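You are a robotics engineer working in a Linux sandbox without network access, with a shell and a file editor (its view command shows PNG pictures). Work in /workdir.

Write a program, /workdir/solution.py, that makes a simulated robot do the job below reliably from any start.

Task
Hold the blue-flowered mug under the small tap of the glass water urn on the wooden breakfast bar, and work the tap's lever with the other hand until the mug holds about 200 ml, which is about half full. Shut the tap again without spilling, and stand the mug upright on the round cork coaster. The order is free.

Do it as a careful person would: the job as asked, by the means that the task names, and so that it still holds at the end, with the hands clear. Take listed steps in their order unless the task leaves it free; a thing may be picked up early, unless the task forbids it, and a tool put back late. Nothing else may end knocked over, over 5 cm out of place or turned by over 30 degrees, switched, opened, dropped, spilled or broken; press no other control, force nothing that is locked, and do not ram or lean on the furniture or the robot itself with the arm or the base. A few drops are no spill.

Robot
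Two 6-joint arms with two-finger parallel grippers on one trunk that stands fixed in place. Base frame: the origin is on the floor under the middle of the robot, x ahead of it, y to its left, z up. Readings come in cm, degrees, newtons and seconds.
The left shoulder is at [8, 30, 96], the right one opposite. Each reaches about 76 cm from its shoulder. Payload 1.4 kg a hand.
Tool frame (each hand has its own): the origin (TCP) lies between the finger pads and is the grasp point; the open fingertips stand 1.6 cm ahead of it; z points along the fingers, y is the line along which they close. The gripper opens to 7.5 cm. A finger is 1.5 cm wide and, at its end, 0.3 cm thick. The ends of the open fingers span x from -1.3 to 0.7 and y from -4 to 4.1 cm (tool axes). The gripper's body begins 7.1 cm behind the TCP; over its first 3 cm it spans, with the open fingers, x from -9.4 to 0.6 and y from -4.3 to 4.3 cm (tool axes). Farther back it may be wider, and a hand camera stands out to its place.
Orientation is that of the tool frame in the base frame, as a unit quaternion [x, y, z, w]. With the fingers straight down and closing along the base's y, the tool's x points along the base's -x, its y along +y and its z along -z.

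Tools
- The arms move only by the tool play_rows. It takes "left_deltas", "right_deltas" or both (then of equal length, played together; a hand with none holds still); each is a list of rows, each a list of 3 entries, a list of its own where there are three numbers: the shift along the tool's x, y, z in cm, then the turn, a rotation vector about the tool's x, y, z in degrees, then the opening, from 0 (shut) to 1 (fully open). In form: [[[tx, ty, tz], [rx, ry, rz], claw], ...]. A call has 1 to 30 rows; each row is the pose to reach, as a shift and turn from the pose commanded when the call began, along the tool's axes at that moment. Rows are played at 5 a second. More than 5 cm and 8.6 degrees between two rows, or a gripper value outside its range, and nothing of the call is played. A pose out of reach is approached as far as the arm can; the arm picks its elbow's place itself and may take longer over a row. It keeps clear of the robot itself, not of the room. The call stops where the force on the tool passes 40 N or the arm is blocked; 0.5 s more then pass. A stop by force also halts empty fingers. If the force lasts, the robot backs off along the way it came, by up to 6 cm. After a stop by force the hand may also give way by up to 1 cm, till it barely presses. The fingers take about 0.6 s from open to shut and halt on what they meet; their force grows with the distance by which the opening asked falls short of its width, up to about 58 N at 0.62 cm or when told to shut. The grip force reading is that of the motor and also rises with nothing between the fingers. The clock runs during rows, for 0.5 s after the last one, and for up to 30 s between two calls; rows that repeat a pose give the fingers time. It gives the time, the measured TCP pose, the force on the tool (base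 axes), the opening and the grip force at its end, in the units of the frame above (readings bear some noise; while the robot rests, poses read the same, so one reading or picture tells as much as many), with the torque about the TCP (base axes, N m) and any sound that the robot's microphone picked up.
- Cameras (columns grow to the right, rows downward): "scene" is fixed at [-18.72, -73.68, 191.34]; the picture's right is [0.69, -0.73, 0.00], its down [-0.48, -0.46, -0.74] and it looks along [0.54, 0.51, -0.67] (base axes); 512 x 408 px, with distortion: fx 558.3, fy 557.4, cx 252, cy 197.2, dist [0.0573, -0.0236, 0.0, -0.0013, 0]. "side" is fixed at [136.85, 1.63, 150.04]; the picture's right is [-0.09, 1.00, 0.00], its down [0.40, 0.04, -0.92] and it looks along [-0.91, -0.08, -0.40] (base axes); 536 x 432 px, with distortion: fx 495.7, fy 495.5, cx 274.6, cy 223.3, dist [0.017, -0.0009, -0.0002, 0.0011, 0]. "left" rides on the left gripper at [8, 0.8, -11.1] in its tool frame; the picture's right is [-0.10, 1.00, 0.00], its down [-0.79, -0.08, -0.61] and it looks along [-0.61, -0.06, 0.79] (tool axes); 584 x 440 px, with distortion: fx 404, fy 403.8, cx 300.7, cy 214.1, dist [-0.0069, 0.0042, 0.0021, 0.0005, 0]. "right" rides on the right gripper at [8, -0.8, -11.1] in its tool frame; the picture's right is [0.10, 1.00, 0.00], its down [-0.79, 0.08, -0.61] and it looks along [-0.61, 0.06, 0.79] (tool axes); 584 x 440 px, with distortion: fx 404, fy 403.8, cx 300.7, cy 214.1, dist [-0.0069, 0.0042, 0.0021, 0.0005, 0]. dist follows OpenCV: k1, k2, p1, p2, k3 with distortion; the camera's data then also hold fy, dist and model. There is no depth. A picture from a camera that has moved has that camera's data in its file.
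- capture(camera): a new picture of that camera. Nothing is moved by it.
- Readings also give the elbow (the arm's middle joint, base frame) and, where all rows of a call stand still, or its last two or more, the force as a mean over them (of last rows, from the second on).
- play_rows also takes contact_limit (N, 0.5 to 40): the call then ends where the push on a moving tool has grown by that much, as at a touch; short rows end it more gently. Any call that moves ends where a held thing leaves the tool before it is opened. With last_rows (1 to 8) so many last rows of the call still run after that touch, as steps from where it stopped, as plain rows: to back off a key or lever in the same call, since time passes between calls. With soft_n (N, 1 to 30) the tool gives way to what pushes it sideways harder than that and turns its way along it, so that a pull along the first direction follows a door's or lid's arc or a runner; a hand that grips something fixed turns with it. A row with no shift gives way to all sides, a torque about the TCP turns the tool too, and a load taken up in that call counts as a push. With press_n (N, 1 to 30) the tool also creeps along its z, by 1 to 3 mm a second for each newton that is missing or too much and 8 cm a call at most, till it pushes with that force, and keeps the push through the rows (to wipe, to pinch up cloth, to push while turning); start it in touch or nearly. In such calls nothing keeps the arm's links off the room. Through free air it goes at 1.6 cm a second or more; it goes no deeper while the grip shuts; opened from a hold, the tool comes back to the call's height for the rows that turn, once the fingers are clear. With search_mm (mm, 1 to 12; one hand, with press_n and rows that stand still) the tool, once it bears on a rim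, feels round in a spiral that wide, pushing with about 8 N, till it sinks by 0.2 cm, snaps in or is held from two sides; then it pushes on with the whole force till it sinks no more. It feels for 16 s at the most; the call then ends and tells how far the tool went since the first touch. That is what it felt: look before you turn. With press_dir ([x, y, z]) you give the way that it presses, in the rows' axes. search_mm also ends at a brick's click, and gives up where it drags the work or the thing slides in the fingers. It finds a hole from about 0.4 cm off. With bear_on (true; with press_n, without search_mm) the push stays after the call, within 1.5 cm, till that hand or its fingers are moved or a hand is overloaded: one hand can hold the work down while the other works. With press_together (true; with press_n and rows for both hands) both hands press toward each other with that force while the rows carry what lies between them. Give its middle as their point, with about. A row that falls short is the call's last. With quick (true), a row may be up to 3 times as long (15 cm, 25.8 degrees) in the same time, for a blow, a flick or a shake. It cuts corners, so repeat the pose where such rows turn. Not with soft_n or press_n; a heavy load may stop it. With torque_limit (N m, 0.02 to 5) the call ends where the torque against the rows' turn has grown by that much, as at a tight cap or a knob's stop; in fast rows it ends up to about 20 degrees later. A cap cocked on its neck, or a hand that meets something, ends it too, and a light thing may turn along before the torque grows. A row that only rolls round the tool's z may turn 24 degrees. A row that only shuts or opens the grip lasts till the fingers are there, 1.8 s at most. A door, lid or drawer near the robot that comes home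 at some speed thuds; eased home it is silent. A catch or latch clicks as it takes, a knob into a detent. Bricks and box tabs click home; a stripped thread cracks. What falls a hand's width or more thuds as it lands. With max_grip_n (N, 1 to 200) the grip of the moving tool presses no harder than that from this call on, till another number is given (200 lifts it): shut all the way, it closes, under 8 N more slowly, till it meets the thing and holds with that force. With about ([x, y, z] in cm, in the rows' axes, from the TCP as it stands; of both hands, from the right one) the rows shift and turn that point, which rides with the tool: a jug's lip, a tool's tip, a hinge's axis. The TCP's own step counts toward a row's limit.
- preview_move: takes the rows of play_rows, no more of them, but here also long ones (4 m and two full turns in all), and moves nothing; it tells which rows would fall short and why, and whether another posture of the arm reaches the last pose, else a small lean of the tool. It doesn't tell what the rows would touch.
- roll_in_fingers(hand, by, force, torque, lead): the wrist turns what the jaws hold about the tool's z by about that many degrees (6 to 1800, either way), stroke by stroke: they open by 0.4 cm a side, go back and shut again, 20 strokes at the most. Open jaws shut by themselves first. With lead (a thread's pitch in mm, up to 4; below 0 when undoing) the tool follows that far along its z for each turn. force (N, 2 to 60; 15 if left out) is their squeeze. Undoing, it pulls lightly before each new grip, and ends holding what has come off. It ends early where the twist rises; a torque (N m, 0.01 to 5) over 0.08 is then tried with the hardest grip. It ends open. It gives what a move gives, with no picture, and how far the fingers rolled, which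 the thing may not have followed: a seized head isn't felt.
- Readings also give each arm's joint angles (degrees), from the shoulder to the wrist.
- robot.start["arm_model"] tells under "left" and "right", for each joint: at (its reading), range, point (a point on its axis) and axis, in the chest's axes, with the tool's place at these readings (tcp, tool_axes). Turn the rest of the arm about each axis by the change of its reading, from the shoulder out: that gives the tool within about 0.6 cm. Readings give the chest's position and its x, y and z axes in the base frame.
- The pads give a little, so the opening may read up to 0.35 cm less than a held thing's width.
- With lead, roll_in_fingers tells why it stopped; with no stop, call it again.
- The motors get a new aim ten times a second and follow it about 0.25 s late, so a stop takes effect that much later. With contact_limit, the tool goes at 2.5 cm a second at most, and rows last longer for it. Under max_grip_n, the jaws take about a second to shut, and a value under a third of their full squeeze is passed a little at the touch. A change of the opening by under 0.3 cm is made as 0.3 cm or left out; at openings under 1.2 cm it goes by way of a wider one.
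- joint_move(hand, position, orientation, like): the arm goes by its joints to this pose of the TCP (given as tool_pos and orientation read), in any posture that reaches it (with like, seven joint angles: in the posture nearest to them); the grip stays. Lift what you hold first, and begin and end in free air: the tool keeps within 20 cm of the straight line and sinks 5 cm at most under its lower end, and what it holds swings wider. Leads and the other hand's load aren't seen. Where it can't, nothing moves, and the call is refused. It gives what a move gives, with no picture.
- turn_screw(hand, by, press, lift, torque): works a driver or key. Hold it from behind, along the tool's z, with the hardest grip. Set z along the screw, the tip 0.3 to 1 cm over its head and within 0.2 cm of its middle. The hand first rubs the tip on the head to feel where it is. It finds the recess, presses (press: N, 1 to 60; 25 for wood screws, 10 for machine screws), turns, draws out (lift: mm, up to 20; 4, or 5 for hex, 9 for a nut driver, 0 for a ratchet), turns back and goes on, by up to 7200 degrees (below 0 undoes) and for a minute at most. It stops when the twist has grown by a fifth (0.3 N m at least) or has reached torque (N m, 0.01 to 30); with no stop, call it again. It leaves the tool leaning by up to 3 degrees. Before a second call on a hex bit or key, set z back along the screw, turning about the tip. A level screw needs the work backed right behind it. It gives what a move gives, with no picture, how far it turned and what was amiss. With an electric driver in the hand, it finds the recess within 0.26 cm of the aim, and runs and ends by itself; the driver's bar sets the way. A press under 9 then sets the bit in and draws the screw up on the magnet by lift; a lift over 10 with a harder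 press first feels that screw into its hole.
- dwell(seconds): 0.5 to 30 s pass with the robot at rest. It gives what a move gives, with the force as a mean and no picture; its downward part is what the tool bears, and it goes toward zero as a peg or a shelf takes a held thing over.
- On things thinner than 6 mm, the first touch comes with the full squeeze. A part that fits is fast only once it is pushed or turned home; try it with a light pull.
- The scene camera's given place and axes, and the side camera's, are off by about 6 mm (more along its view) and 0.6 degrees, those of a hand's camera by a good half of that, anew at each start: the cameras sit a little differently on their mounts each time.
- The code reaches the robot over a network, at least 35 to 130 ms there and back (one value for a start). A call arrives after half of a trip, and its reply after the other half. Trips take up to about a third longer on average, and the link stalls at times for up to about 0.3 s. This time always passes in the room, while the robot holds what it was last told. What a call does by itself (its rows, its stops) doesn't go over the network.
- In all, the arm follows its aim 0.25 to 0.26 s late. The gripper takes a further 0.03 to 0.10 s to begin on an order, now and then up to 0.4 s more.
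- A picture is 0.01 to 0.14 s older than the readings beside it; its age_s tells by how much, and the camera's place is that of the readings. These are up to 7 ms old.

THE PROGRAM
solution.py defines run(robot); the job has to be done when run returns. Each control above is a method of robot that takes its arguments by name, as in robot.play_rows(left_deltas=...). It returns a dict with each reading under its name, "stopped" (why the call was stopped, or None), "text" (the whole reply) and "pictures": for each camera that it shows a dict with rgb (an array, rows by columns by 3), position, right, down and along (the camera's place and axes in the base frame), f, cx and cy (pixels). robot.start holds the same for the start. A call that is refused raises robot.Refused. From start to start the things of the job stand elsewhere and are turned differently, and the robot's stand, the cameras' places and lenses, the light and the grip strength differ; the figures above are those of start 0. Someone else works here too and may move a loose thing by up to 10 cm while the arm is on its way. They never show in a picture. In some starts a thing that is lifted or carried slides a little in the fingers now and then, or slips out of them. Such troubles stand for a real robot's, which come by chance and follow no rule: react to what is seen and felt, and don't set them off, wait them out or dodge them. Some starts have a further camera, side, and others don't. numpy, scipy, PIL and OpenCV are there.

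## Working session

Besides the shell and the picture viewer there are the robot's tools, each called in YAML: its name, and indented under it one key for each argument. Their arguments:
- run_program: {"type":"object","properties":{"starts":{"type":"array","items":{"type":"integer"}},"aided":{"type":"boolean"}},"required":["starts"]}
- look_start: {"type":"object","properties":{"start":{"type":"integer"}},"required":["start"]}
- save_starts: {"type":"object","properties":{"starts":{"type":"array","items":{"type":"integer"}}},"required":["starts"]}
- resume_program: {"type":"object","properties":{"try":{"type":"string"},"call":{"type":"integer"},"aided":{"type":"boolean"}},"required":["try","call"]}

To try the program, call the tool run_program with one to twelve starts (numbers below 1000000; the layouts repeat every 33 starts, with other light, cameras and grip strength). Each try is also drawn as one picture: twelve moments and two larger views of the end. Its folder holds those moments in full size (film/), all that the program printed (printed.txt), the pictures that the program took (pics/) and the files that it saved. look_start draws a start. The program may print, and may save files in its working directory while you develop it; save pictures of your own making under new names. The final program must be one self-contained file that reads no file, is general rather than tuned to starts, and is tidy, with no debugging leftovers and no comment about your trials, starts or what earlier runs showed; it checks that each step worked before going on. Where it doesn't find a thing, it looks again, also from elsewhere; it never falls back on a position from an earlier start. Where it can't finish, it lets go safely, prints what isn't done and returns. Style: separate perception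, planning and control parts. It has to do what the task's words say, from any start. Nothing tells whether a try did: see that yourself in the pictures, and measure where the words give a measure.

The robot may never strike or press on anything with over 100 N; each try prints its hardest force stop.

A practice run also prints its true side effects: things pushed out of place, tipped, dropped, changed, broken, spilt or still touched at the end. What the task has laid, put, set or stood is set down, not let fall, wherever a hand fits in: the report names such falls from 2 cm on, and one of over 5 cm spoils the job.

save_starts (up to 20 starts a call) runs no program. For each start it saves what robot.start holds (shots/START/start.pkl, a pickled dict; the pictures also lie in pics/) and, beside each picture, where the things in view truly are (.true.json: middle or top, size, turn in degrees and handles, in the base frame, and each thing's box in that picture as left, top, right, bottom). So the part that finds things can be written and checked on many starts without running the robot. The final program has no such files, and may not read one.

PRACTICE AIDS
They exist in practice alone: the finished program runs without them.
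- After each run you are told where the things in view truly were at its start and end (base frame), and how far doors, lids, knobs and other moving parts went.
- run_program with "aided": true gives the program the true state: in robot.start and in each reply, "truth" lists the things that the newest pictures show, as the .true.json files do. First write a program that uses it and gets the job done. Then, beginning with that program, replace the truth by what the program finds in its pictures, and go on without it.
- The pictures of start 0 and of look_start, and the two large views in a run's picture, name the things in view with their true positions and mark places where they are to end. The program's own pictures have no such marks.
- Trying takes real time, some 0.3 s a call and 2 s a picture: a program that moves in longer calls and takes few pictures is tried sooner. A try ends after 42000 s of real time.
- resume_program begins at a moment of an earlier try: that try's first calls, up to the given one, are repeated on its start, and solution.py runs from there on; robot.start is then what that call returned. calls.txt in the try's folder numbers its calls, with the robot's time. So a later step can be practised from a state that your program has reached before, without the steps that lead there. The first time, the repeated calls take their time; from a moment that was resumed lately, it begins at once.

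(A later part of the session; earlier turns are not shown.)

```bash
cd /workdir && ls -la . src dev && wc -l src/*.py && cat src/10_geometry.py
```

```text
.:
total 80
drwxr-xr-x  9 agent agent  4096 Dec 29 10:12 .
drwxr-xr-x 22 root  root   4096 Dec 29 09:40 ..
drwxr-xr-x  2 agent agent  4096 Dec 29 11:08 __pycache__
drwxr-xr-x  3 agent agent  4096 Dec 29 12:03 dev
drwxr-xr-x  2 agent agent  4096 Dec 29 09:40 pics
drwxr-xr-x 37 agent agent  4096 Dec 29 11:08 runs
drwxr-xr-x 35 agent agent  4096 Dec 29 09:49 shots
-rw-r--r--  1 agent agent 42261 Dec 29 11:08 solution.py
drwxr-xr-x  2 agent agent  4096 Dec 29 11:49 src
drwxr-xr-x  3 agent agent  4096 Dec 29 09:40 start0

dev:
total 142108
drwxr-xr-x 3 agent agent     4096 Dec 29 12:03 .
drwxr-xr-x 9 agent agent     4096 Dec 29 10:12 ..
-rw-r--r-- 1 agent agent     4385 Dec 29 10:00 ba.py
-rw-r--r-- 1 agent agent 39758979 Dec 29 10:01 ba_004_start0.pkl
-rw-r--r-- 1 agent agent 39594371 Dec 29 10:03 ba_004_start24.pkl
-rw-r--r-- 1 agent agent 39571563 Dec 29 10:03 ba_004_start31.pkl
-rw-r--r-- 1 agent agent    30738 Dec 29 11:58 c.png
drwxr-xr-x 2 agent agent     4096 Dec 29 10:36 cache
-rw-r--r-- 1 agent agent   881488 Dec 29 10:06 cal_004_start0.pkl
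-rw-r--r-- 1 agent agent   936358 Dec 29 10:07 cal_004_start24.pkl
-rw-r--r-- 1 agent agent   786734 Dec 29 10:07 cal_004_start31.pkl
-rw-r--r-- 1 agent agent     4504 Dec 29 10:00 ctl.py
-rw-r--r-- 1 agent agent      887 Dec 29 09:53 e1.py
-rw-r--r-- 1 agent agent     2571 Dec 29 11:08 e10.py
-rw-r--r-- 1 agent agent     1900 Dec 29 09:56 e2.py
-rw-r--r-- 1 agent agent      226 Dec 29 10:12 e3.py
-rw-r--r-- 1 agent agent     1225 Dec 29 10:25 e4.py
-rw-r--r-- 1 agent agent      160 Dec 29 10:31 e5.py
-rw-r--r-- 1 agent agent     3157 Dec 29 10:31 e5a.py
-rw-r--r-- 1 agent agent      856 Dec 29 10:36 e6.py
-rw-r--r-- 1 agent agent     1437 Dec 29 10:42 e7.py
-rw-r--r-- 1 agent agent      516 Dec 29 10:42 e7a.py
-rw-r--r-- 1 agent agent     1738 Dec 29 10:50 e8.py
-rw-r--r-- 1 agent agent      425 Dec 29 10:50 e8a.py
-rw-r--r-- 1 agent agent     2357 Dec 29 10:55 e9.py
-rw-r--r-- 1 agent agent     1785 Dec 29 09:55 geo.py
-rw-r--r-- 1 agent agent     2315 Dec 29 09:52 kin.py
-rw-r--r-- 1 agent agent     8951 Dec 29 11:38 layouts.pkl
-rw-r--r-- 1 agent agent     2517 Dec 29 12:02 lib.py
-rw-r--r-- 1 agent agent  4319606 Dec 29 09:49 m_scene_0.png
-rw-r--r-- 1 agent agent  4269156 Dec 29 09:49 m_scene_12.png
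-rw-r--r-- 1 agent agent  3270567 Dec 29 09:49 m_scene_24.png
-rw-r--r-- 1 agent agent  4338293 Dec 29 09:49 m_side_0.png
-rw-r--r-- 1 agent agent  4265908 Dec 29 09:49 m_side_12.png
-rw-r--r-- 1 agent agent  3154946 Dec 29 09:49 m_side_24.png
-rwxr-xr-x 1 agent agent      103 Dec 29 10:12 mk.sh
-rw-r--r-- 1 agent agent     1156 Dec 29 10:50 mkres.py
-rw-r--r-- 1 agent agent      538 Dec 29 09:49 mont.py
-rw-r--r-- 1 agent agent     3996 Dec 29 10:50 rec.py
-rw-r--r-- 1 agent agent    10610 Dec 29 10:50 res.py
-rw-r--r-- 1 agent agent    13394 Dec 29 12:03 scenes.pkl
-rw-r--r-- 1 agent agent      361 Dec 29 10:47 sh.py
-rw-r--r-- 1 agent agent      827 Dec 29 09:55 sheet.py
-rw-r--r-- 1 agent agent      563 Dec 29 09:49 summ.py
-rw-r--r-- 1 agent agent      511 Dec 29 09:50 summ2.py
-rw-r--r-- 1 agent agent      823 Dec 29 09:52 t1.py
-rw-r--r-- 1 agent agent     1598 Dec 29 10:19 t10.py
-rw-r--r-- 1 agent agent      269 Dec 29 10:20 t11.py
-rw-r--r-- 1 agent agent      672 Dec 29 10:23 t12.py
-rw-r--r-- 1 agent agent     1398 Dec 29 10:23 t13.py
-rw-r--r-- 1 agent agent     1297 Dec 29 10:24 t14.py
-rw-r--r-- 1 agent agent      783 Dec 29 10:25 t15.py
-rw-r--r-- 1 agent agent      575 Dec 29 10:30 t16.py
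-rw-r--r-- 1 agent agent      998 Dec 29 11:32 t17.py
-rw-r--r-- 1 agent agent      999 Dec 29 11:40 t18.py
-rw-r--r-- 1 agent agent      911 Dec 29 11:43 t19.py
-rw-r--r-- 1 agent agent      370 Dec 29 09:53 t2.py
-rw-r--r-- 1 agent agent     1178 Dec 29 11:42 t20.py
-rw-r--r-- 1 agent agent     1048 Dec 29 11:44 t21.py
-rw-r--r-- 1 agent agent     2395 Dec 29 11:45 t22.py
-rw-r--r-- 1 agent agent      497 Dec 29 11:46 t23.py
-rw-r--r-- 1 agent agent      587 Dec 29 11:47 t24.py
-rw-r--r-- 1 agent agent     2656 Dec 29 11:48 t25.py
-rw-r--r-- 1 agent agent      413 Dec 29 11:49 t26.py
-rw-r--r-- 1 agent agent     2204 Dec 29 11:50 t27.py
-rw-r--r-- 1 agent agent      934 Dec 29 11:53 t28.py
-rw-r--r-- 1 agent agent     1701 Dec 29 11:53 t29.py
-rw-r--r-- 1 agent agent      712 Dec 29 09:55 t3.py
-rw-r--r-- 1 agent agent     1323 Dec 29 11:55 t30.py
-rw-r--r-- 1 agent agent     1789 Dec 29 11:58 t31.py
-rw-r--r-- 1 agent agent      661 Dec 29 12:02 t32.py
-rw-r--r-- 1 agent agent      246 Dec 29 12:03 t33.py
-rw-r--r-- 1 agent agent     1465 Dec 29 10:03 t4.py
-rw-r--r-- 1 agent agent      698 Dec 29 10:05 t5.py
-rw-r--r-- 1 agent agent      906 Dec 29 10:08 t6.py
-rw-r--r-- 1 agent agent     2533 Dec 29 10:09 t7.py
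-rw-r--r-- 1 agent agent      644 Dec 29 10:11 t8.py
-rw-r--r-- 1 agent agent     1774 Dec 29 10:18 t9.py
-rw-r--r-- 1 agent agent      359 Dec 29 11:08 zoomw.py

src:
total 68
drwxr-xr-x 2 agent agent 4096 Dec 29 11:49 .
drwxr-xr-x 9 agent agent 4096 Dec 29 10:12 ..
-rw-r--r-- 1 agent agent 8240 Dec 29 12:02 10_geometry.py
-rw-r--r-- 1 agent agent 9816 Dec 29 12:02 20_views.py
-rw-r--r-- 1 agent agent 6343 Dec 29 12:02 25_rig.py
-rw-r--r-- 1 agent agent 4927 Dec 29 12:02 30_bar.py
-rw-r--r-- 1 agent agent 7197 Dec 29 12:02 35_mug.py
-rw-r--r-- 1 agent agent 4168 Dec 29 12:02 40_urn.py
-rw-r--r-- 1 agent agent 3949 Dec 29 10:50 60_control.py
  200 src/10_geometry.py
  192 src/20_views.py
  123 src/25_rig.py
  105 src/30_bar.py
  122 src/35_mug.py
   91 src/40_urn.py
   96 src/60_control.py
  929 total
"""Fill the mug at the urn's tap and stand it on the coaster.

Parts: geometry, perception, planning, control, and the job itself.
Lengths are in cm, angles in degrees, volumes in ml, all in the base frame.
"""
import itertools
from dataclasses import dataclass, replace

import cv2
import numpy as np
from scipy import ndimage, sparse
from scipy.optimize import least_squares
from scipy.sparse.csgraph import dijkstra
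from scipy.spatial.transform import Rotation

SIDES = ("left", "right")
UP = np.array([0.0, 0.0, 1.0])


class Trouble(Exception):
    """A step of the job did not work."""


# =====================================================================
# Geometry
# =====================================================================

def unit(v):
    return v / np.linalg.norm(v, axis=-1, keepdims=True)


def wrap(angle):
    return (angle + 180.0) % 360.0 - 180.0


def bearing(v):
    return float(np.degrees(np.arctan2(v[1], v[0])))


def level(angle):
    """Level unit vector(s) with the given bearing."""
    a = np.radians(angle)
    return np.stack([np.cos(a), np.sin(a), np.zeros_like(a)], -1)


def turn(axis, angle):
    """Rotation matrix (or matrices) about the axis numbered 0, 1 or 2."""
    a = np.radians(angle)
    i, j = (axis + 1) % 3, (axis + 2) % 3
    r = np.zeros(np.shape(a) + (3, 3))
    r[..., axis, axis] = 1.0
    r[..., i, i] = r[..., j, j] = np.cos(a)
    r[..., j, i] = np.sin(a)
    r[..., i, j] = -np.sin(a)
    return r


def frame(origin=(0.0, 0.0, 0.0), axes=np.eye(3)):
    """A pose (or poses) as a 4 x 4 matrix."""
    t = np.zeros(np.broadcast_shapes(np.shape(origin)[:-1], np.shape(axes)[:-2]) + (4, 4))
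    t[..., :3, :3], t[..., :3, 3], t[..., 3, 3] = axes, origin, 1.0
    return t


def nudge(six):
    """The pose given by a rotation vector and a shift."""
    return frame(six[3:], Rotation.from_rotvec(six[:3], degrees=True).as_matrix())


def inverse(t):
    return frame(-t[:3, :3].T @ t[:3, 3], t[:3, :3].T)


def carry(t, points):
    return np.asarray(points, float) @ t[:3, :3].T + t[:3, 3]


def shifted(t, by):
    return frame(t[..., :3, 3] + by, t[..., :3, :3])


def drawn_back(t, cm):
    return t @ frame((0, 0, -cm))


def grid(xs, ys):
    """A level sheet of points."""
    return np.stack(np.meshgrid(xs, ys, [0.0], indexing="ij"), -1)[:, :, 0]


def rotvec(r):
    return Rotation.from_matrix(r).as_rotvec(degrees=True)


def apart(a, b):
    """Distance and angle between two poses."""
    cosine = (np.trace(a[:3, :3].T @ b[:3, :3]) - 1) / 2
    return np.linalg.norm(a[:3, 3] - b[:3, 3]), np.degrees(np.arccos(np.clip(cosine, -1, 1)))


def between(a, b, cm, degrees):
    """Evenly spaced poses after a, up to b."""
    far, angle = apart(a, b)
    n = int(np.ceil(max(far / cm, angle / degrees, 1e-6)))
    swing = rotvec(a[:3, :3].T @ b[:3, :3])
    return [frame(a[:3, 3] + (b - a)[:3, 3] * s, a[:3, :3] @ Rotation.from_rotvec(swing * s, degrees=True).as_matrix())
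            for s in np.arange(1, n + 1) / n]


def hand_axes(heading, pitch, roll=0.0):
    """Tool axes; pitch 0 is fingers down and 90 is level along the heading."""
    return turn(2, heading) @ turn(1, 180.0 - pitch) @ turn(2, roll)


class Arm:
    """Kinematics of one arm: yaw, shoulder, elbow, wrist pitch, wrist swing and roll."""

    STIFFNESS = np.array([140.0, 140.0, 140.0, 17.5, 17.5, 17.5])  # N cm per degree

    def __init__(self, start, side):
        model = start["arm_model"][side]
        chest = np.array(start["chest position"])
        point, axis = np.array(model["point"]) + chest, np.array(model["axis"])
        along = np.linalg.lstsq(np.c_[axis[6], -axis[5]], point[5] - point[6], rcond=None)[0][0]
        wrist = point[6] + along * axis[6]
        self.base = np.r_[point[0, :2], point[1, 2]]
        self.jut = np.linalg.norm(point[1] - self.base)
        self.links = np.linalg.norm(np.diff([point[1], point[3], point[4], wrist], axis=0), axis=1)
        self.tool = np.array(model["tool_axes"]) @ (model["tcp"] + chest - wrist)
        first = self.joints(frame(model["tcp"] + chest, np.array(model["tool_axes"]).T))
        ranges, at = np.array(model["range"])[[0, 1, 3, 4, 5, 6]], np.array(model["at"])[[0, 1, 3, 4, 5, 6]]
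        self.limits = ranges + (first - at)[:, None]
        for k in (0, 4, 5):
            self.limits[k] = np.array([-1, 1]) * np.abs(ranges[k] - (90 if k == 4 else 0)).min()
        self.offsets = np.zeros(6)

    def joints(self, pose):
        """Joint angles for a pose; out of reach, the elbow's angle turns negative."""
        r = pose[..., :3, :3]
        wrist = pose[..., :3, 3] - r @ self.tool - self.base
        yaw = np.degrees(np.arctan2(wrist[..., 1], wrist[..., 0]))
        r = turn(2, -yaw) @ r
        pitch = np.arctan2(r[..., 0, 2], r[..., 2, 2]) % (2 * np.pi)
        swing = np.arcsin(np.clip(r[..., 1, 2], -1, 1))
        roll = np.arctan2(r[..., 1, 0], r[..., 1, 1])
        a, b, c = self.links
        out = np.hypot(wrist[..., 0], wrist[..., 1]) - self.jut - c * np.sin(pitch)
        high = wrist[..., 2] - c * np.cos(pitch)
        cosine = (out ** 2 + high ** 2 - a * a - b * b) / (2 * a * b)
        elbow = np.where(cosine > 1, -np.sqrt(2 * np.abs(cosine - 1)), np.arccos(np.clip(cosine, -1, 1)))
        shoulder = np.arctan2(out, high) - np.arctan2(b * np.sin(elbow), a + b * np.cos(elbow))
        return np.stack([yaw, *np.degrees([shoulder, elbow, pitch - shoulder - elbow, swing, roll])], -1)

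    def skeleton(self, q):
        """Shoulder, elbow, end of the forearm and middle of the wrist."""
        out = level(q[..., 0])
        points = [self.base + self.jut * out]
        for length, slope in zip(self.links, np.moveaxis(np.radians(np.cumsum(q[..., 1:4], -1)), -1, 0)):
            points.append(points[-1] + length * (np.sin(slope)[..., None] * out + np.cos(slope)[..., None] * UP))
        return np.stack(points, -2)

    def pose(self, q):
        r = turn(2, q[..., 0]) @ turn(1, q[..., 1:4].sum(-1)) @ turn(0, -q[..., 4]) @ turn(2, q[..., 5])
        return frame(self.skeleton(q)[..., -1, :] + r @ self.tool, r)

    def balls(self, q, gap):
        """Centres and radii of balls that cover the fingers (the first six), the hand and the forearm."""
        hand = [(x, s * (gap / 2 + y), z, r) for x, y, z, r in ((0, 0, 0.7, 0.9), (-1, 0.2, -1.5, 1.6), (-2.2, 0.8, -4.6, 2.7))
                for s in (-1, 1)]
        hand += [(x, s * max(2.2, gap / 2), -8.0, 2.9) for x in (-2.2, -6.6) for s in (-1, 1)]
        hand = np.array(hand + [(8.6, 0, -11.9, 2.0), (4, 0, -12, 1.5), (-4.4, 0, -12, 3.6), (-4.4, 0, -16.6, 4.0)])
        pose, bones = self.pose(q), self.skeleton(q)
        elbow, end, wrist = (bones[..., k:k + 1, :] for k in (1, 2, 3))
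        motor = wrist + 7.0 * np.cross(unit(wrist - end), level(q[..., :1] + 90))
        forearm = elbow + (end - elbow) * np.linspace(0, 1, 6)[:, None]
        centres = hand[:, :3] @ np.swapaxes(pose[..., :3, :3], -1, -2) + pose[..., None, :3, 3]
        return np.concatenate([centres, motor, forearm], -2), np.r_[hand[:, 3], 4.2, 6.0, np.full(5, 4.3)]

    def offset_by(self, pose, offsets):
        """Where the tool gets from a pose if the joints turn on by the offsets."""
        q = self.joints(pose)
        return self.pose(q + offsets) @ inverse(self.pose(q)) @ pose

    def true(self, read):
        return self.offset_by(read, self.offsets)

    def as_read(self, true):
        return self.offset_by(true, -self.offsets)

    def sag(self, pose, weight, centre):
        """Joint angles to add to a command so that the arm bears a weight that acts at a point of the tool frame."""
        heights = (self.pose(self.joints(pose) + 0.01 * np.eye(7, 6, -1)) @ np.r_[centre, 1.0])[:, 2]
        return weight * (heights[1:] - heights[0]) / np.radians(0.01) / self.STIFFNESS

    def slack(self, q):
        """Degrees left to the nearest joint limit, to a stretched elbow or to a wrist right over the shoulder."""
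        q = q - self.offsets
        room = np.minimum(q - self.limits[:, 0], self.limits[:, 1] - q).min(-1)
        out = np.linalg.norm((self.skeleton(q)[..., -1, :] - self.base)[..., :2], axis=-1)
        return np.minimum(np.minimum(room, (q[..., 2] - 8.0) / 2), 2 * (out - 7.0))
```

```bash
cd /workdir && cat src/20_views.py src/25_rig.py
```

```text
# =====================================================================
# Perception: pictures and outlines
# =====================================================================

def read_pose(reading, side):
    return frame(reading[f"{side}_tool_pos"], Rotation.from_quat(reading[f"{side}_orientation"]).as_matrix())


def sample(image, pixels):
    """Interpolated values of an image at an array of pixels."""
    return ndimage.map_coordinates(image, [pixels[..., 1], pixels[..., 0]], order=1, mode="nearest")


def gripper_hulls(gap):
    """Corners of convex parts that cover the fingers and the gripper's body, in the tool frame."""
    finger = np.array([(0.7, 0, 1.6), (-0.7, 0, 1.6), (0.7, 0.2, 1.6), (-2.6, 0, -1.0), (0.8, 0, -7.0),
                       (-6.3, 0, -7.0), (0.8, 2.6, -7.0), (0.8, 2.4, -5.6)]) + (0, gap / 2, 0)
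    body = np.array(list(itertools.product((-9.4, 0.6), (-4.6, 4.6), (-6.9, -9.0))))
    return [finger, finger * (1, -1, 1), body]


class View:
    """A picture with the pose of the camera that took it."""

    def __init__(self, name, picture):
        self.name = name
        self.tool = self.gap = None
        self.rgb = np.ascontiguousarray(picture["rgb"])
        axes = Rotation.from_matrix(np.c_[picture["right"], picture["down"], picture["along"]]).as_matrix()
        self.given = self.pose = frame(picture["position"], axes)
        self.lens = np.array([[picture["f"], 0, picture["cx"]], [0, picture.get("fy", picture["f"]), picture["cy"]], [0, 0, 1]])
        self.dist = np.array(picture.get("dist", np.zeros(5)), float)
        self.range = np.zeros(self.rgb.shape[:2], np.float32)
        self.range[2:-2, 2:-2] = np.inf
        logs = np.log(cv2.GaussianBlur(self.rgb.astype(np.float32), (0, 0), 0.7) + 20)
        self.light = logs.mean(2)
        self.cool = logs[..., 2] - logs[..., 0]
        self.green = 2 * logs[..., 1] - logs[..., 0] - logs[..., 2]
        self.china = np.clip((self.cool + 0.42) / 0.35, 0, 1)
        self.blue = np.clip((self.cool - 0.2) / 0.2, 0, 1)

    @property
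    def eye(self):
        return self.pose[:3, 3]

    def project(self, points):
        """Pixels of points; those behind the camera fall far outside the picture."""
        v = (np.asarray(points, float) - self.eye) @ self.pose[:3, :3]
        depth = np.maximum(v[..., 2], 1e-3)
        x, y = np.clip(v[..., 0] / depth, -1.5, 1.5), np.clip(v[..., 1] / depth, -1.5, 1.5)
        k1, k2, p1, p2, k3 = self.dist
        r2 = np.minimum(x * x + y * y, 1.5)
        gain = 1 + r2 * (k1 + r2 * (k2 + r2 * k3))
        u = x * gain + 2 * p1 * x * y + p2 * (r2 + 2 * x * x)
        w = y * gain + p1 * (r2 + 2 * y * y) + 2 * p2 * x * y
        return np.stack([self.lens[0, 0] * u + self.lens[0, 2], self.lens[1, 1] * w + self.lens[1, 2]], -1)

    def sights(self, pixels):
        """Unit rays through pixels, in the camera's axes."""
        flat = cv2.undistortPoints(np.asarray(pixels, float).reshape(-1, 1, 2), self.lens, self.dist)[:, 0]
        return unit(np.c_[flat, np.ones(len(flat))])

    def locate(self, points):
        """Pixels of points, and which of them lie in the picture and are not hidden."""
        pixels = self.project(points)
        u, w = (np.clip(np.rint(pixels[..., k]), 0, self.range.shape[1 - k] - 1).astype(int) for k in (0, 1))
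        return pixels, self.range[w, u] > np.linalg.norm(points - self.eye, axis=-1)

    def values(self, channel, points):
        """A channel's values at points, with 0 where they are not shown, and which are shown."""
        pixels, shown = self.locate(points)
        return sample(getattr(self, channel), pixels) * shown, shown

    def shadow(self, corners, margin=1):
        """The pixels that a convex body covers."""
        mask = np.zeros(self.range.shape, np.uint8)
        hull = cv2.convexHull(np.rint(self.project(corners)).astype(np.int32))
        cv2.fillConvexPoly(mask, hull, 1)
        return cv2.polylines(mask, [hull], True, 1, margin) > 0

    def cover(self, corners, beyond, margin=3):
        """Notes that a convex body hides what lies beyond some distance."""
        if ((corners - self.eye) @ self.pose[:3, 2]).min() > 0.5:
            self.range[self.shadow(corners, margin) & (self.range > beyond)] = beyond

    def cover_balls(self, centres, radii):
        for centre, radius in zip(centres, radii):
            axes = np.linalg.svd((centre - self.eye)[None])[2][[1, 2, 0]]
            self.cover(centre + radius * level(np.arange(0, 360, 30)) @ axes, np.linalg.norm(centre - self.eye))


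@dataclass
class Edges:
    """Points on an outline, its direction there, the way out of the thing, and which points can be seen."""
    points: np.ndarray
    along: np.ndarray
    out: np.ndarray
    seen: np.ndarray

    @staticmethod
    def join(parts):
        return Edges(*(np.concatenate([getattr(p, name) for p in parts]) for name in ("points", "along", "out", "seen")))

    @staticmethod
    def line(a, b, out, count, seen=True):
        a, b = np.asarray(a, float), np.asarray(b, float)
        points = a + (b - a) * ((np.arange(count) + 0.5) / count)[:, None]
        return Edges(points, np.tile(unit(b - a), (count, 1)), np.tile(out, (count, 1)), np.full(count, seen))

    @staticmethod
    def ring(radius, height, bearings):
        out = level(bearings)
        return Edges(radius * out + height * UP, level(bearings + 90), out, np.ones(len(out), bool))

    @staticmethod
    def rod(a, b, radius, eye, count):
        """Both flanks of a round rod, as seen from the eye."""
        a, b = np.asarray(a, float), np.asarray(b, float)
        across = unit(np.cross(b - a, eye - a))
        return Edges.join([Edges.line(a + radius * out, b + radius * out, out, count) for out in (across, -across)])

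    def moved(self, pose):
        return Edges(carry(pose, self.points), self.along @ pose[:3, :3].T, self.out @ pose[:3, :3].T, self.seen)


def edge_profiles(view, edges, contrast, steps):
    """The outline's pixels, its outward normals, and the edge strength at steps of half a pixel along those."""
    pixels = view.project(edges.points)
    along = view.project(edges.points + 0.02 * edges.along) - pixels
    normals = unit(np.c_[along[:, 1], -along[:, 0]] + 1e-9)
    normals *= np.where(((view.project(edges.points + 0.02 * edges.out) - pixels) * normals).sum(1) < 0, -1, 1)[:, None]
    spots = pixels[:, None] + np.arange(steps[0] - 1, steps[-1] + 1.25, 0.5)[:, None] * normals[:, None]
    sideways = normals[:, None, ::-1] * (1, -1)

    def drop(channel):
        image = getattr(view, channel)
        profile = (sample(image, spots - sideways) + sample(image, spots + sideways)) / 2
        return profile[:, :-4] - profile[:, 4:]

    return pixels, normals, np.clip(contrast(drop), 0, 4)


def fit_outline(views, outline, contrast, spread, searched=(), reaches=(0.7, 0.5, 0.3, 0.2, 0.15), masked=True):
    """Adjusts parameters from zero till outline(parameters, view) lies on edges in the pictures.

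    contrast(drop) rates an edge from drop(channel), a channel's fall on the way out; 1 is a clear edge.
    The searched parameters are first tried over twice their spread. The reaches are search widths in cm.
    Returns the parameters, the share of the visible outline that lies on an edge, and how many of its points are visible.
    """
    spread = np.asarray(spread, float)

    def measure(x, reach):
        for view in views:
            edges = outline(x, view)
            seen = edges.seen & (view.locate(edges.points)[1] | (not masked))
            if seen.sum() >= 4:
                per_cm = view.lens[0, 0] / np.linalg.norm(edges.points[seen].mean(0) - view.eye)
                wide = int(np.clip(np.ceil(reach * per_cm), 3, 120))
                steps = np.arange(-wide, wide + 0.25, 0.5)
                pixels, normals, strength = edge_profiles(view, edges, contrast, steps)
                moves = [view.project(outline(x + 1e-3 * d, view).points) - pixels for d in np.diag(spread)]
                yield 1e3 * np.stack([(m * normals).sum(1) for m in moves], 1)[seen], steps, strength[seen], per_cm

    x = np.zeros(len(spread))
    if searched:
        trials = np.array(list(itertools.product(*(np.arange(-2, 2.1, 0.2) if k in searched else [0] for k in range(len(x))))))
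        votes = -1.5 * (trials ** 2).sum(1)
        for slopes, steps, strength, per_cm in measure(x, 4.0):
            strength = ndimage.maximum_filter1d(np.minimum(strength, 1), 2 * int(0.25 * per_cm) + 3, 1)
            index = np.clip(np.rint(2 * (slopes @ trials.T - steps[0])), 0, len(steps) - 1).astype(int)
            votes += np.take_along_axis(strength, index, 1).sum(0)
        x = trials[votes.argmax()] * spread
    share, count = 0.0, 0
    for reach in reaches:
        rows = []
        for slopes, steps, strength, per_cm in measure(x, reach):
            best = (np.sqrt(strength) * np.exp(-0.5 * (steps / steps[-1]) ** 2)).argmax(1)
            near = strength ** 2 * (np.abs(steps - steps[best, None]) <= 1.5) + 1e-9
            rows.append((slopes, (near * steps).sum(1) / near.sum(1), np.minimum(strength[np.arange(len(best)), best], 1),
                         np.full(len(best), max(0.25 * steps[-1], 0.06 * per_cm, 1.0))))
        if not rows:
            return x, 0.0, 0
        slopes, gaps, weights, scales = map(np.concatenate, zip(*rows))
        step = np.zeros(len(x))
        for widen in (3, 2, 1, 1, 1):
            w = weights / (1 + ((gaps - slopes @ step) / (scales * widen)) ** 2) ** 2 / (2 * scales) ** 2
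            step = np.linalg.solve((slopes.T * w) @ slopes + np.eye(len(x)), slopes.T @ (w * gaps) - x / spread)
        x = x + step * spread
        share, count = float(np.mean(weights * (np.abs(gaps - slopes @ step) < 1.5 * scales))), len(gaps)
    return x, share, count


# =====================================================================
# Perception: self-calibration
# =====================================================================

FINGER_BACK = np.array([(0.65, 0.0, 1.52), (0.65, 0.18, 1.52), (0.8, 0.36, 0.0), (0.8, 0.72, -1.7), (0.8, 1.56, -3.6)])
FINGER_EDGE = np.array([(-0.6, 0.0, 1.52), (-1.3, 0.0, 0.8), (-2.57, 0.0, -1.0), (-4.1, 0.0, -3.5)])


def finger_outline(gap):
    """The fingers' outline as the hand's own camera sees it, in the tool frame."""
    parts = [Edges.line(a, b, (0, 1, 0.5), 8) for a, b in zip(FINGER_BACK[1:], FINGER_BACK[2:])]
    parts += [Edges.line(a, b, (0, -1, 0), 8, seen=gap > 6) for a, b in zip(FINGER_EDGE, FINGER_EDGE[1:])]
    parts.append(Edges.line(FINGER_BACK[0], FINGER_BACK[1], (0, 0, 1), 3))
    finger = Edges.join(parts).moved(frame((0, gap / 2, 0)))
    return Edges.join([finger, finger.moved(np.diag([1.0, -1.0, 1.0, 1.0]))])


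def matched_sights(views):
    """Rays to the same spots in pairs of views, as (first view, second view, rays, rays)."""
    sift = cv2.SIFT_create(1800, contrastThreshold=0.015, enable_precise_upscale=True)
    found = []
    for view in views:
        mask = cv2.erode(np.isinf(view.range).astype(np.uint8), np.ones((15, 15), np.uint8))
        spots, codes = sift.detectAndCompute(cv2.cvtColor(view.rgb, cv2.COLOR_RGB2GRAY), mask)
        found.append((view.sights([s.pt for s in spots]), np.sqrt(codes / codes.sum(1, keepdims=True)))
                     if len(spots) > 20 else None)
    pairs = []
    for a, b in itertools.combinations([k for k, f in enumerate(found) if f], 2):
        if np.linalg.norm(views[a].eye - views[b].eye) < 2:
            continue
        alike = found[a][1] @ found[b][1].T
        best = alike.argmax(1)
        gaps = np.sqrt(np.maximum(2 - 2 * np.partition(alike, -2, axis=1)[:, -2:], 0))
        keep = (gaps[:, 1] < 0.78 * gaps[:, 0]) & (alike.argmax(0)[best] == np.arange(len(best)))
        first, second = found[a][0][keep], found[b][0][best[keep]]
        if len(first) < 12:
            continue
        _, agree = cv2.findEssentialMat(first[:, :2] / first[:, 2:], second[:, :2] / second[:, 2:], np.eye(3),
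                                        cv2.RANSAC, 0.999, 0.003)
        if agree is not None and agree.sum() >= 11:
            pick = np.flatnonzero(agree)
            pick = pick[np.linspace(0, len(pick) - 1, min(len(pick), 80)).astype(int)]
            pairs.append((a, b, first[pick], second[pick]))
    return pairs


class Rig:
    """The arms' joint offsets and the cameras' mounting errors, found from the robot's own pictures."""

    JOINT_SPREAD = (0.8, 0.5, 0.6, 3.0, 3.0, 4.0)
    HAND_SPREAD = (0.25, 0.25, 0.25, 0.2, 0.2, 0.4)
    FIXED_SPREAD = (0.4, 0.4, 0.4, 0.4, 0.4, 0.7)

    def __init__(self, start):
        self.arms = {side: Arm(start, side) for side in SIDES}
        self.mounts = {name: np.zeros(6) for name in start["pictures"]}
        self.seats = {side: inverse(read_pose(start, side)) @ View(side, start["pictures"][side]).given for side in SIDES}

    def camera(self, side):
        """The pose of a hand's camera in its tool frame."""
        return self.seats[side] @ nudge(self.mounts[side])

    def view(self, name, picture, gap=None):
        view = View(name, picture)
        if name in SIDES:
            view.tool, view.gap = view.given @ inverse(self.seats[name]), gap
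        self.place(view)
        if name in SIDES:
            for part in gripper_hulls(gap):
                view.cover(carry(self.arms[name].true(view.tool), part), 0.0, 12)
        return view

    def place(self, view):
        if view.tool is None:
            view.pose = view.given @ nudge(self.mounts[view.name])
        else:
            view.pose = self.arms[view.name].true(view.tool) @ self.camera(view.name)
        return view

    def see_fingers(self, side, views):
        """How far a hand's camera is shifted on its mount, from where it sees the fingers."""
        def outline(shift, view):
            edges = finger_outline(7.5 if view.gap > 6 else 0.0)
            return edges.moved(view.pose @ inverse(self.seats[side] @ frame(shift)))

        shift, share, _ = fit_outline([v for v in views if v.name == side], outline, lambda drop: -drop("light") / 0.25,
                                      self.HAND_SPREAD[3:], reaches=(0.8, 0.6, 0.4, 0.2, 0.1), masked=False)
        return shift if share > 0.25 else None

    def calibrate(self, views, pairs):
        """Fits the errors; returns how many matched spots of each hand's camera agree with the fit."""
        names = list(self.mounts)
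        spread = np.concatenate([self.JOINT_SPREAD] * 2 + [self.HAND_SPREAD if n in SIDES else self.FIXED_SPREAD for n in names])
        a, b = (np.concatenate([[p[k]] * len(p[2]) for p in pairs]) for k in (0, 1))
        first, second = (np.vstack([p[k] for p in pairs]) for k in (2, 3))
        shifts = {side: self.see_fingers(side, views) for side in SIDES}
        tips = {side: carry(inverse(self.seats[side] @ frame(shift)), (0, 0, 0))
                for side, shift in shifts.items() if shift is not None}

        def misses(x):
            x = x.reshape(-1, 6)
            for side, offsets in zip(SIDES, x):
                self.arms[side].offsets = offsets
            self.mounts = dict(zip(names, x[2:]))
            poses = np.array([self.place(view).pose for view in views])
            ra, rb = np.einsum("nij,nj->ni", poses[a, :3, :3], first), np.einsum("nij,nj->ni", poses[b, :3, :3], second)
            line = unit(poses[b, :3, 3] - poses[a, :3, 3])
            ca, cb = np.cross(line, ra), np.cross(line, rb)
            return 400 * (ca * rb).sum(1) / np.sqrt((ca * ca + cb * cb).sum(1) + 1e-6)

        def cost(x, scale):
            e = misses(x) / scale
            seen = [(inverse(self.camera(side))[:3, 3] - tip) / 0.03 for side, tip in tips.items()]
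            return np.concatenate([0.3 * np.sign(e) * np.sqrt(np.log1p(e * e)), x / spread, *seen])

        x = np.zeros(len(spread))
        for scale in (16, 5, 1.5):
            x = least_squares(cost, x, args=(scale,), x_scale=spread, max_nfev=12).x
        good = np.abs(misses(x)) < 2
        of = np.array([view.name for view in views])
        return {side: int((good & (of[a] == side) & (of[b] == side)).sum()) for side in SIDES}
```

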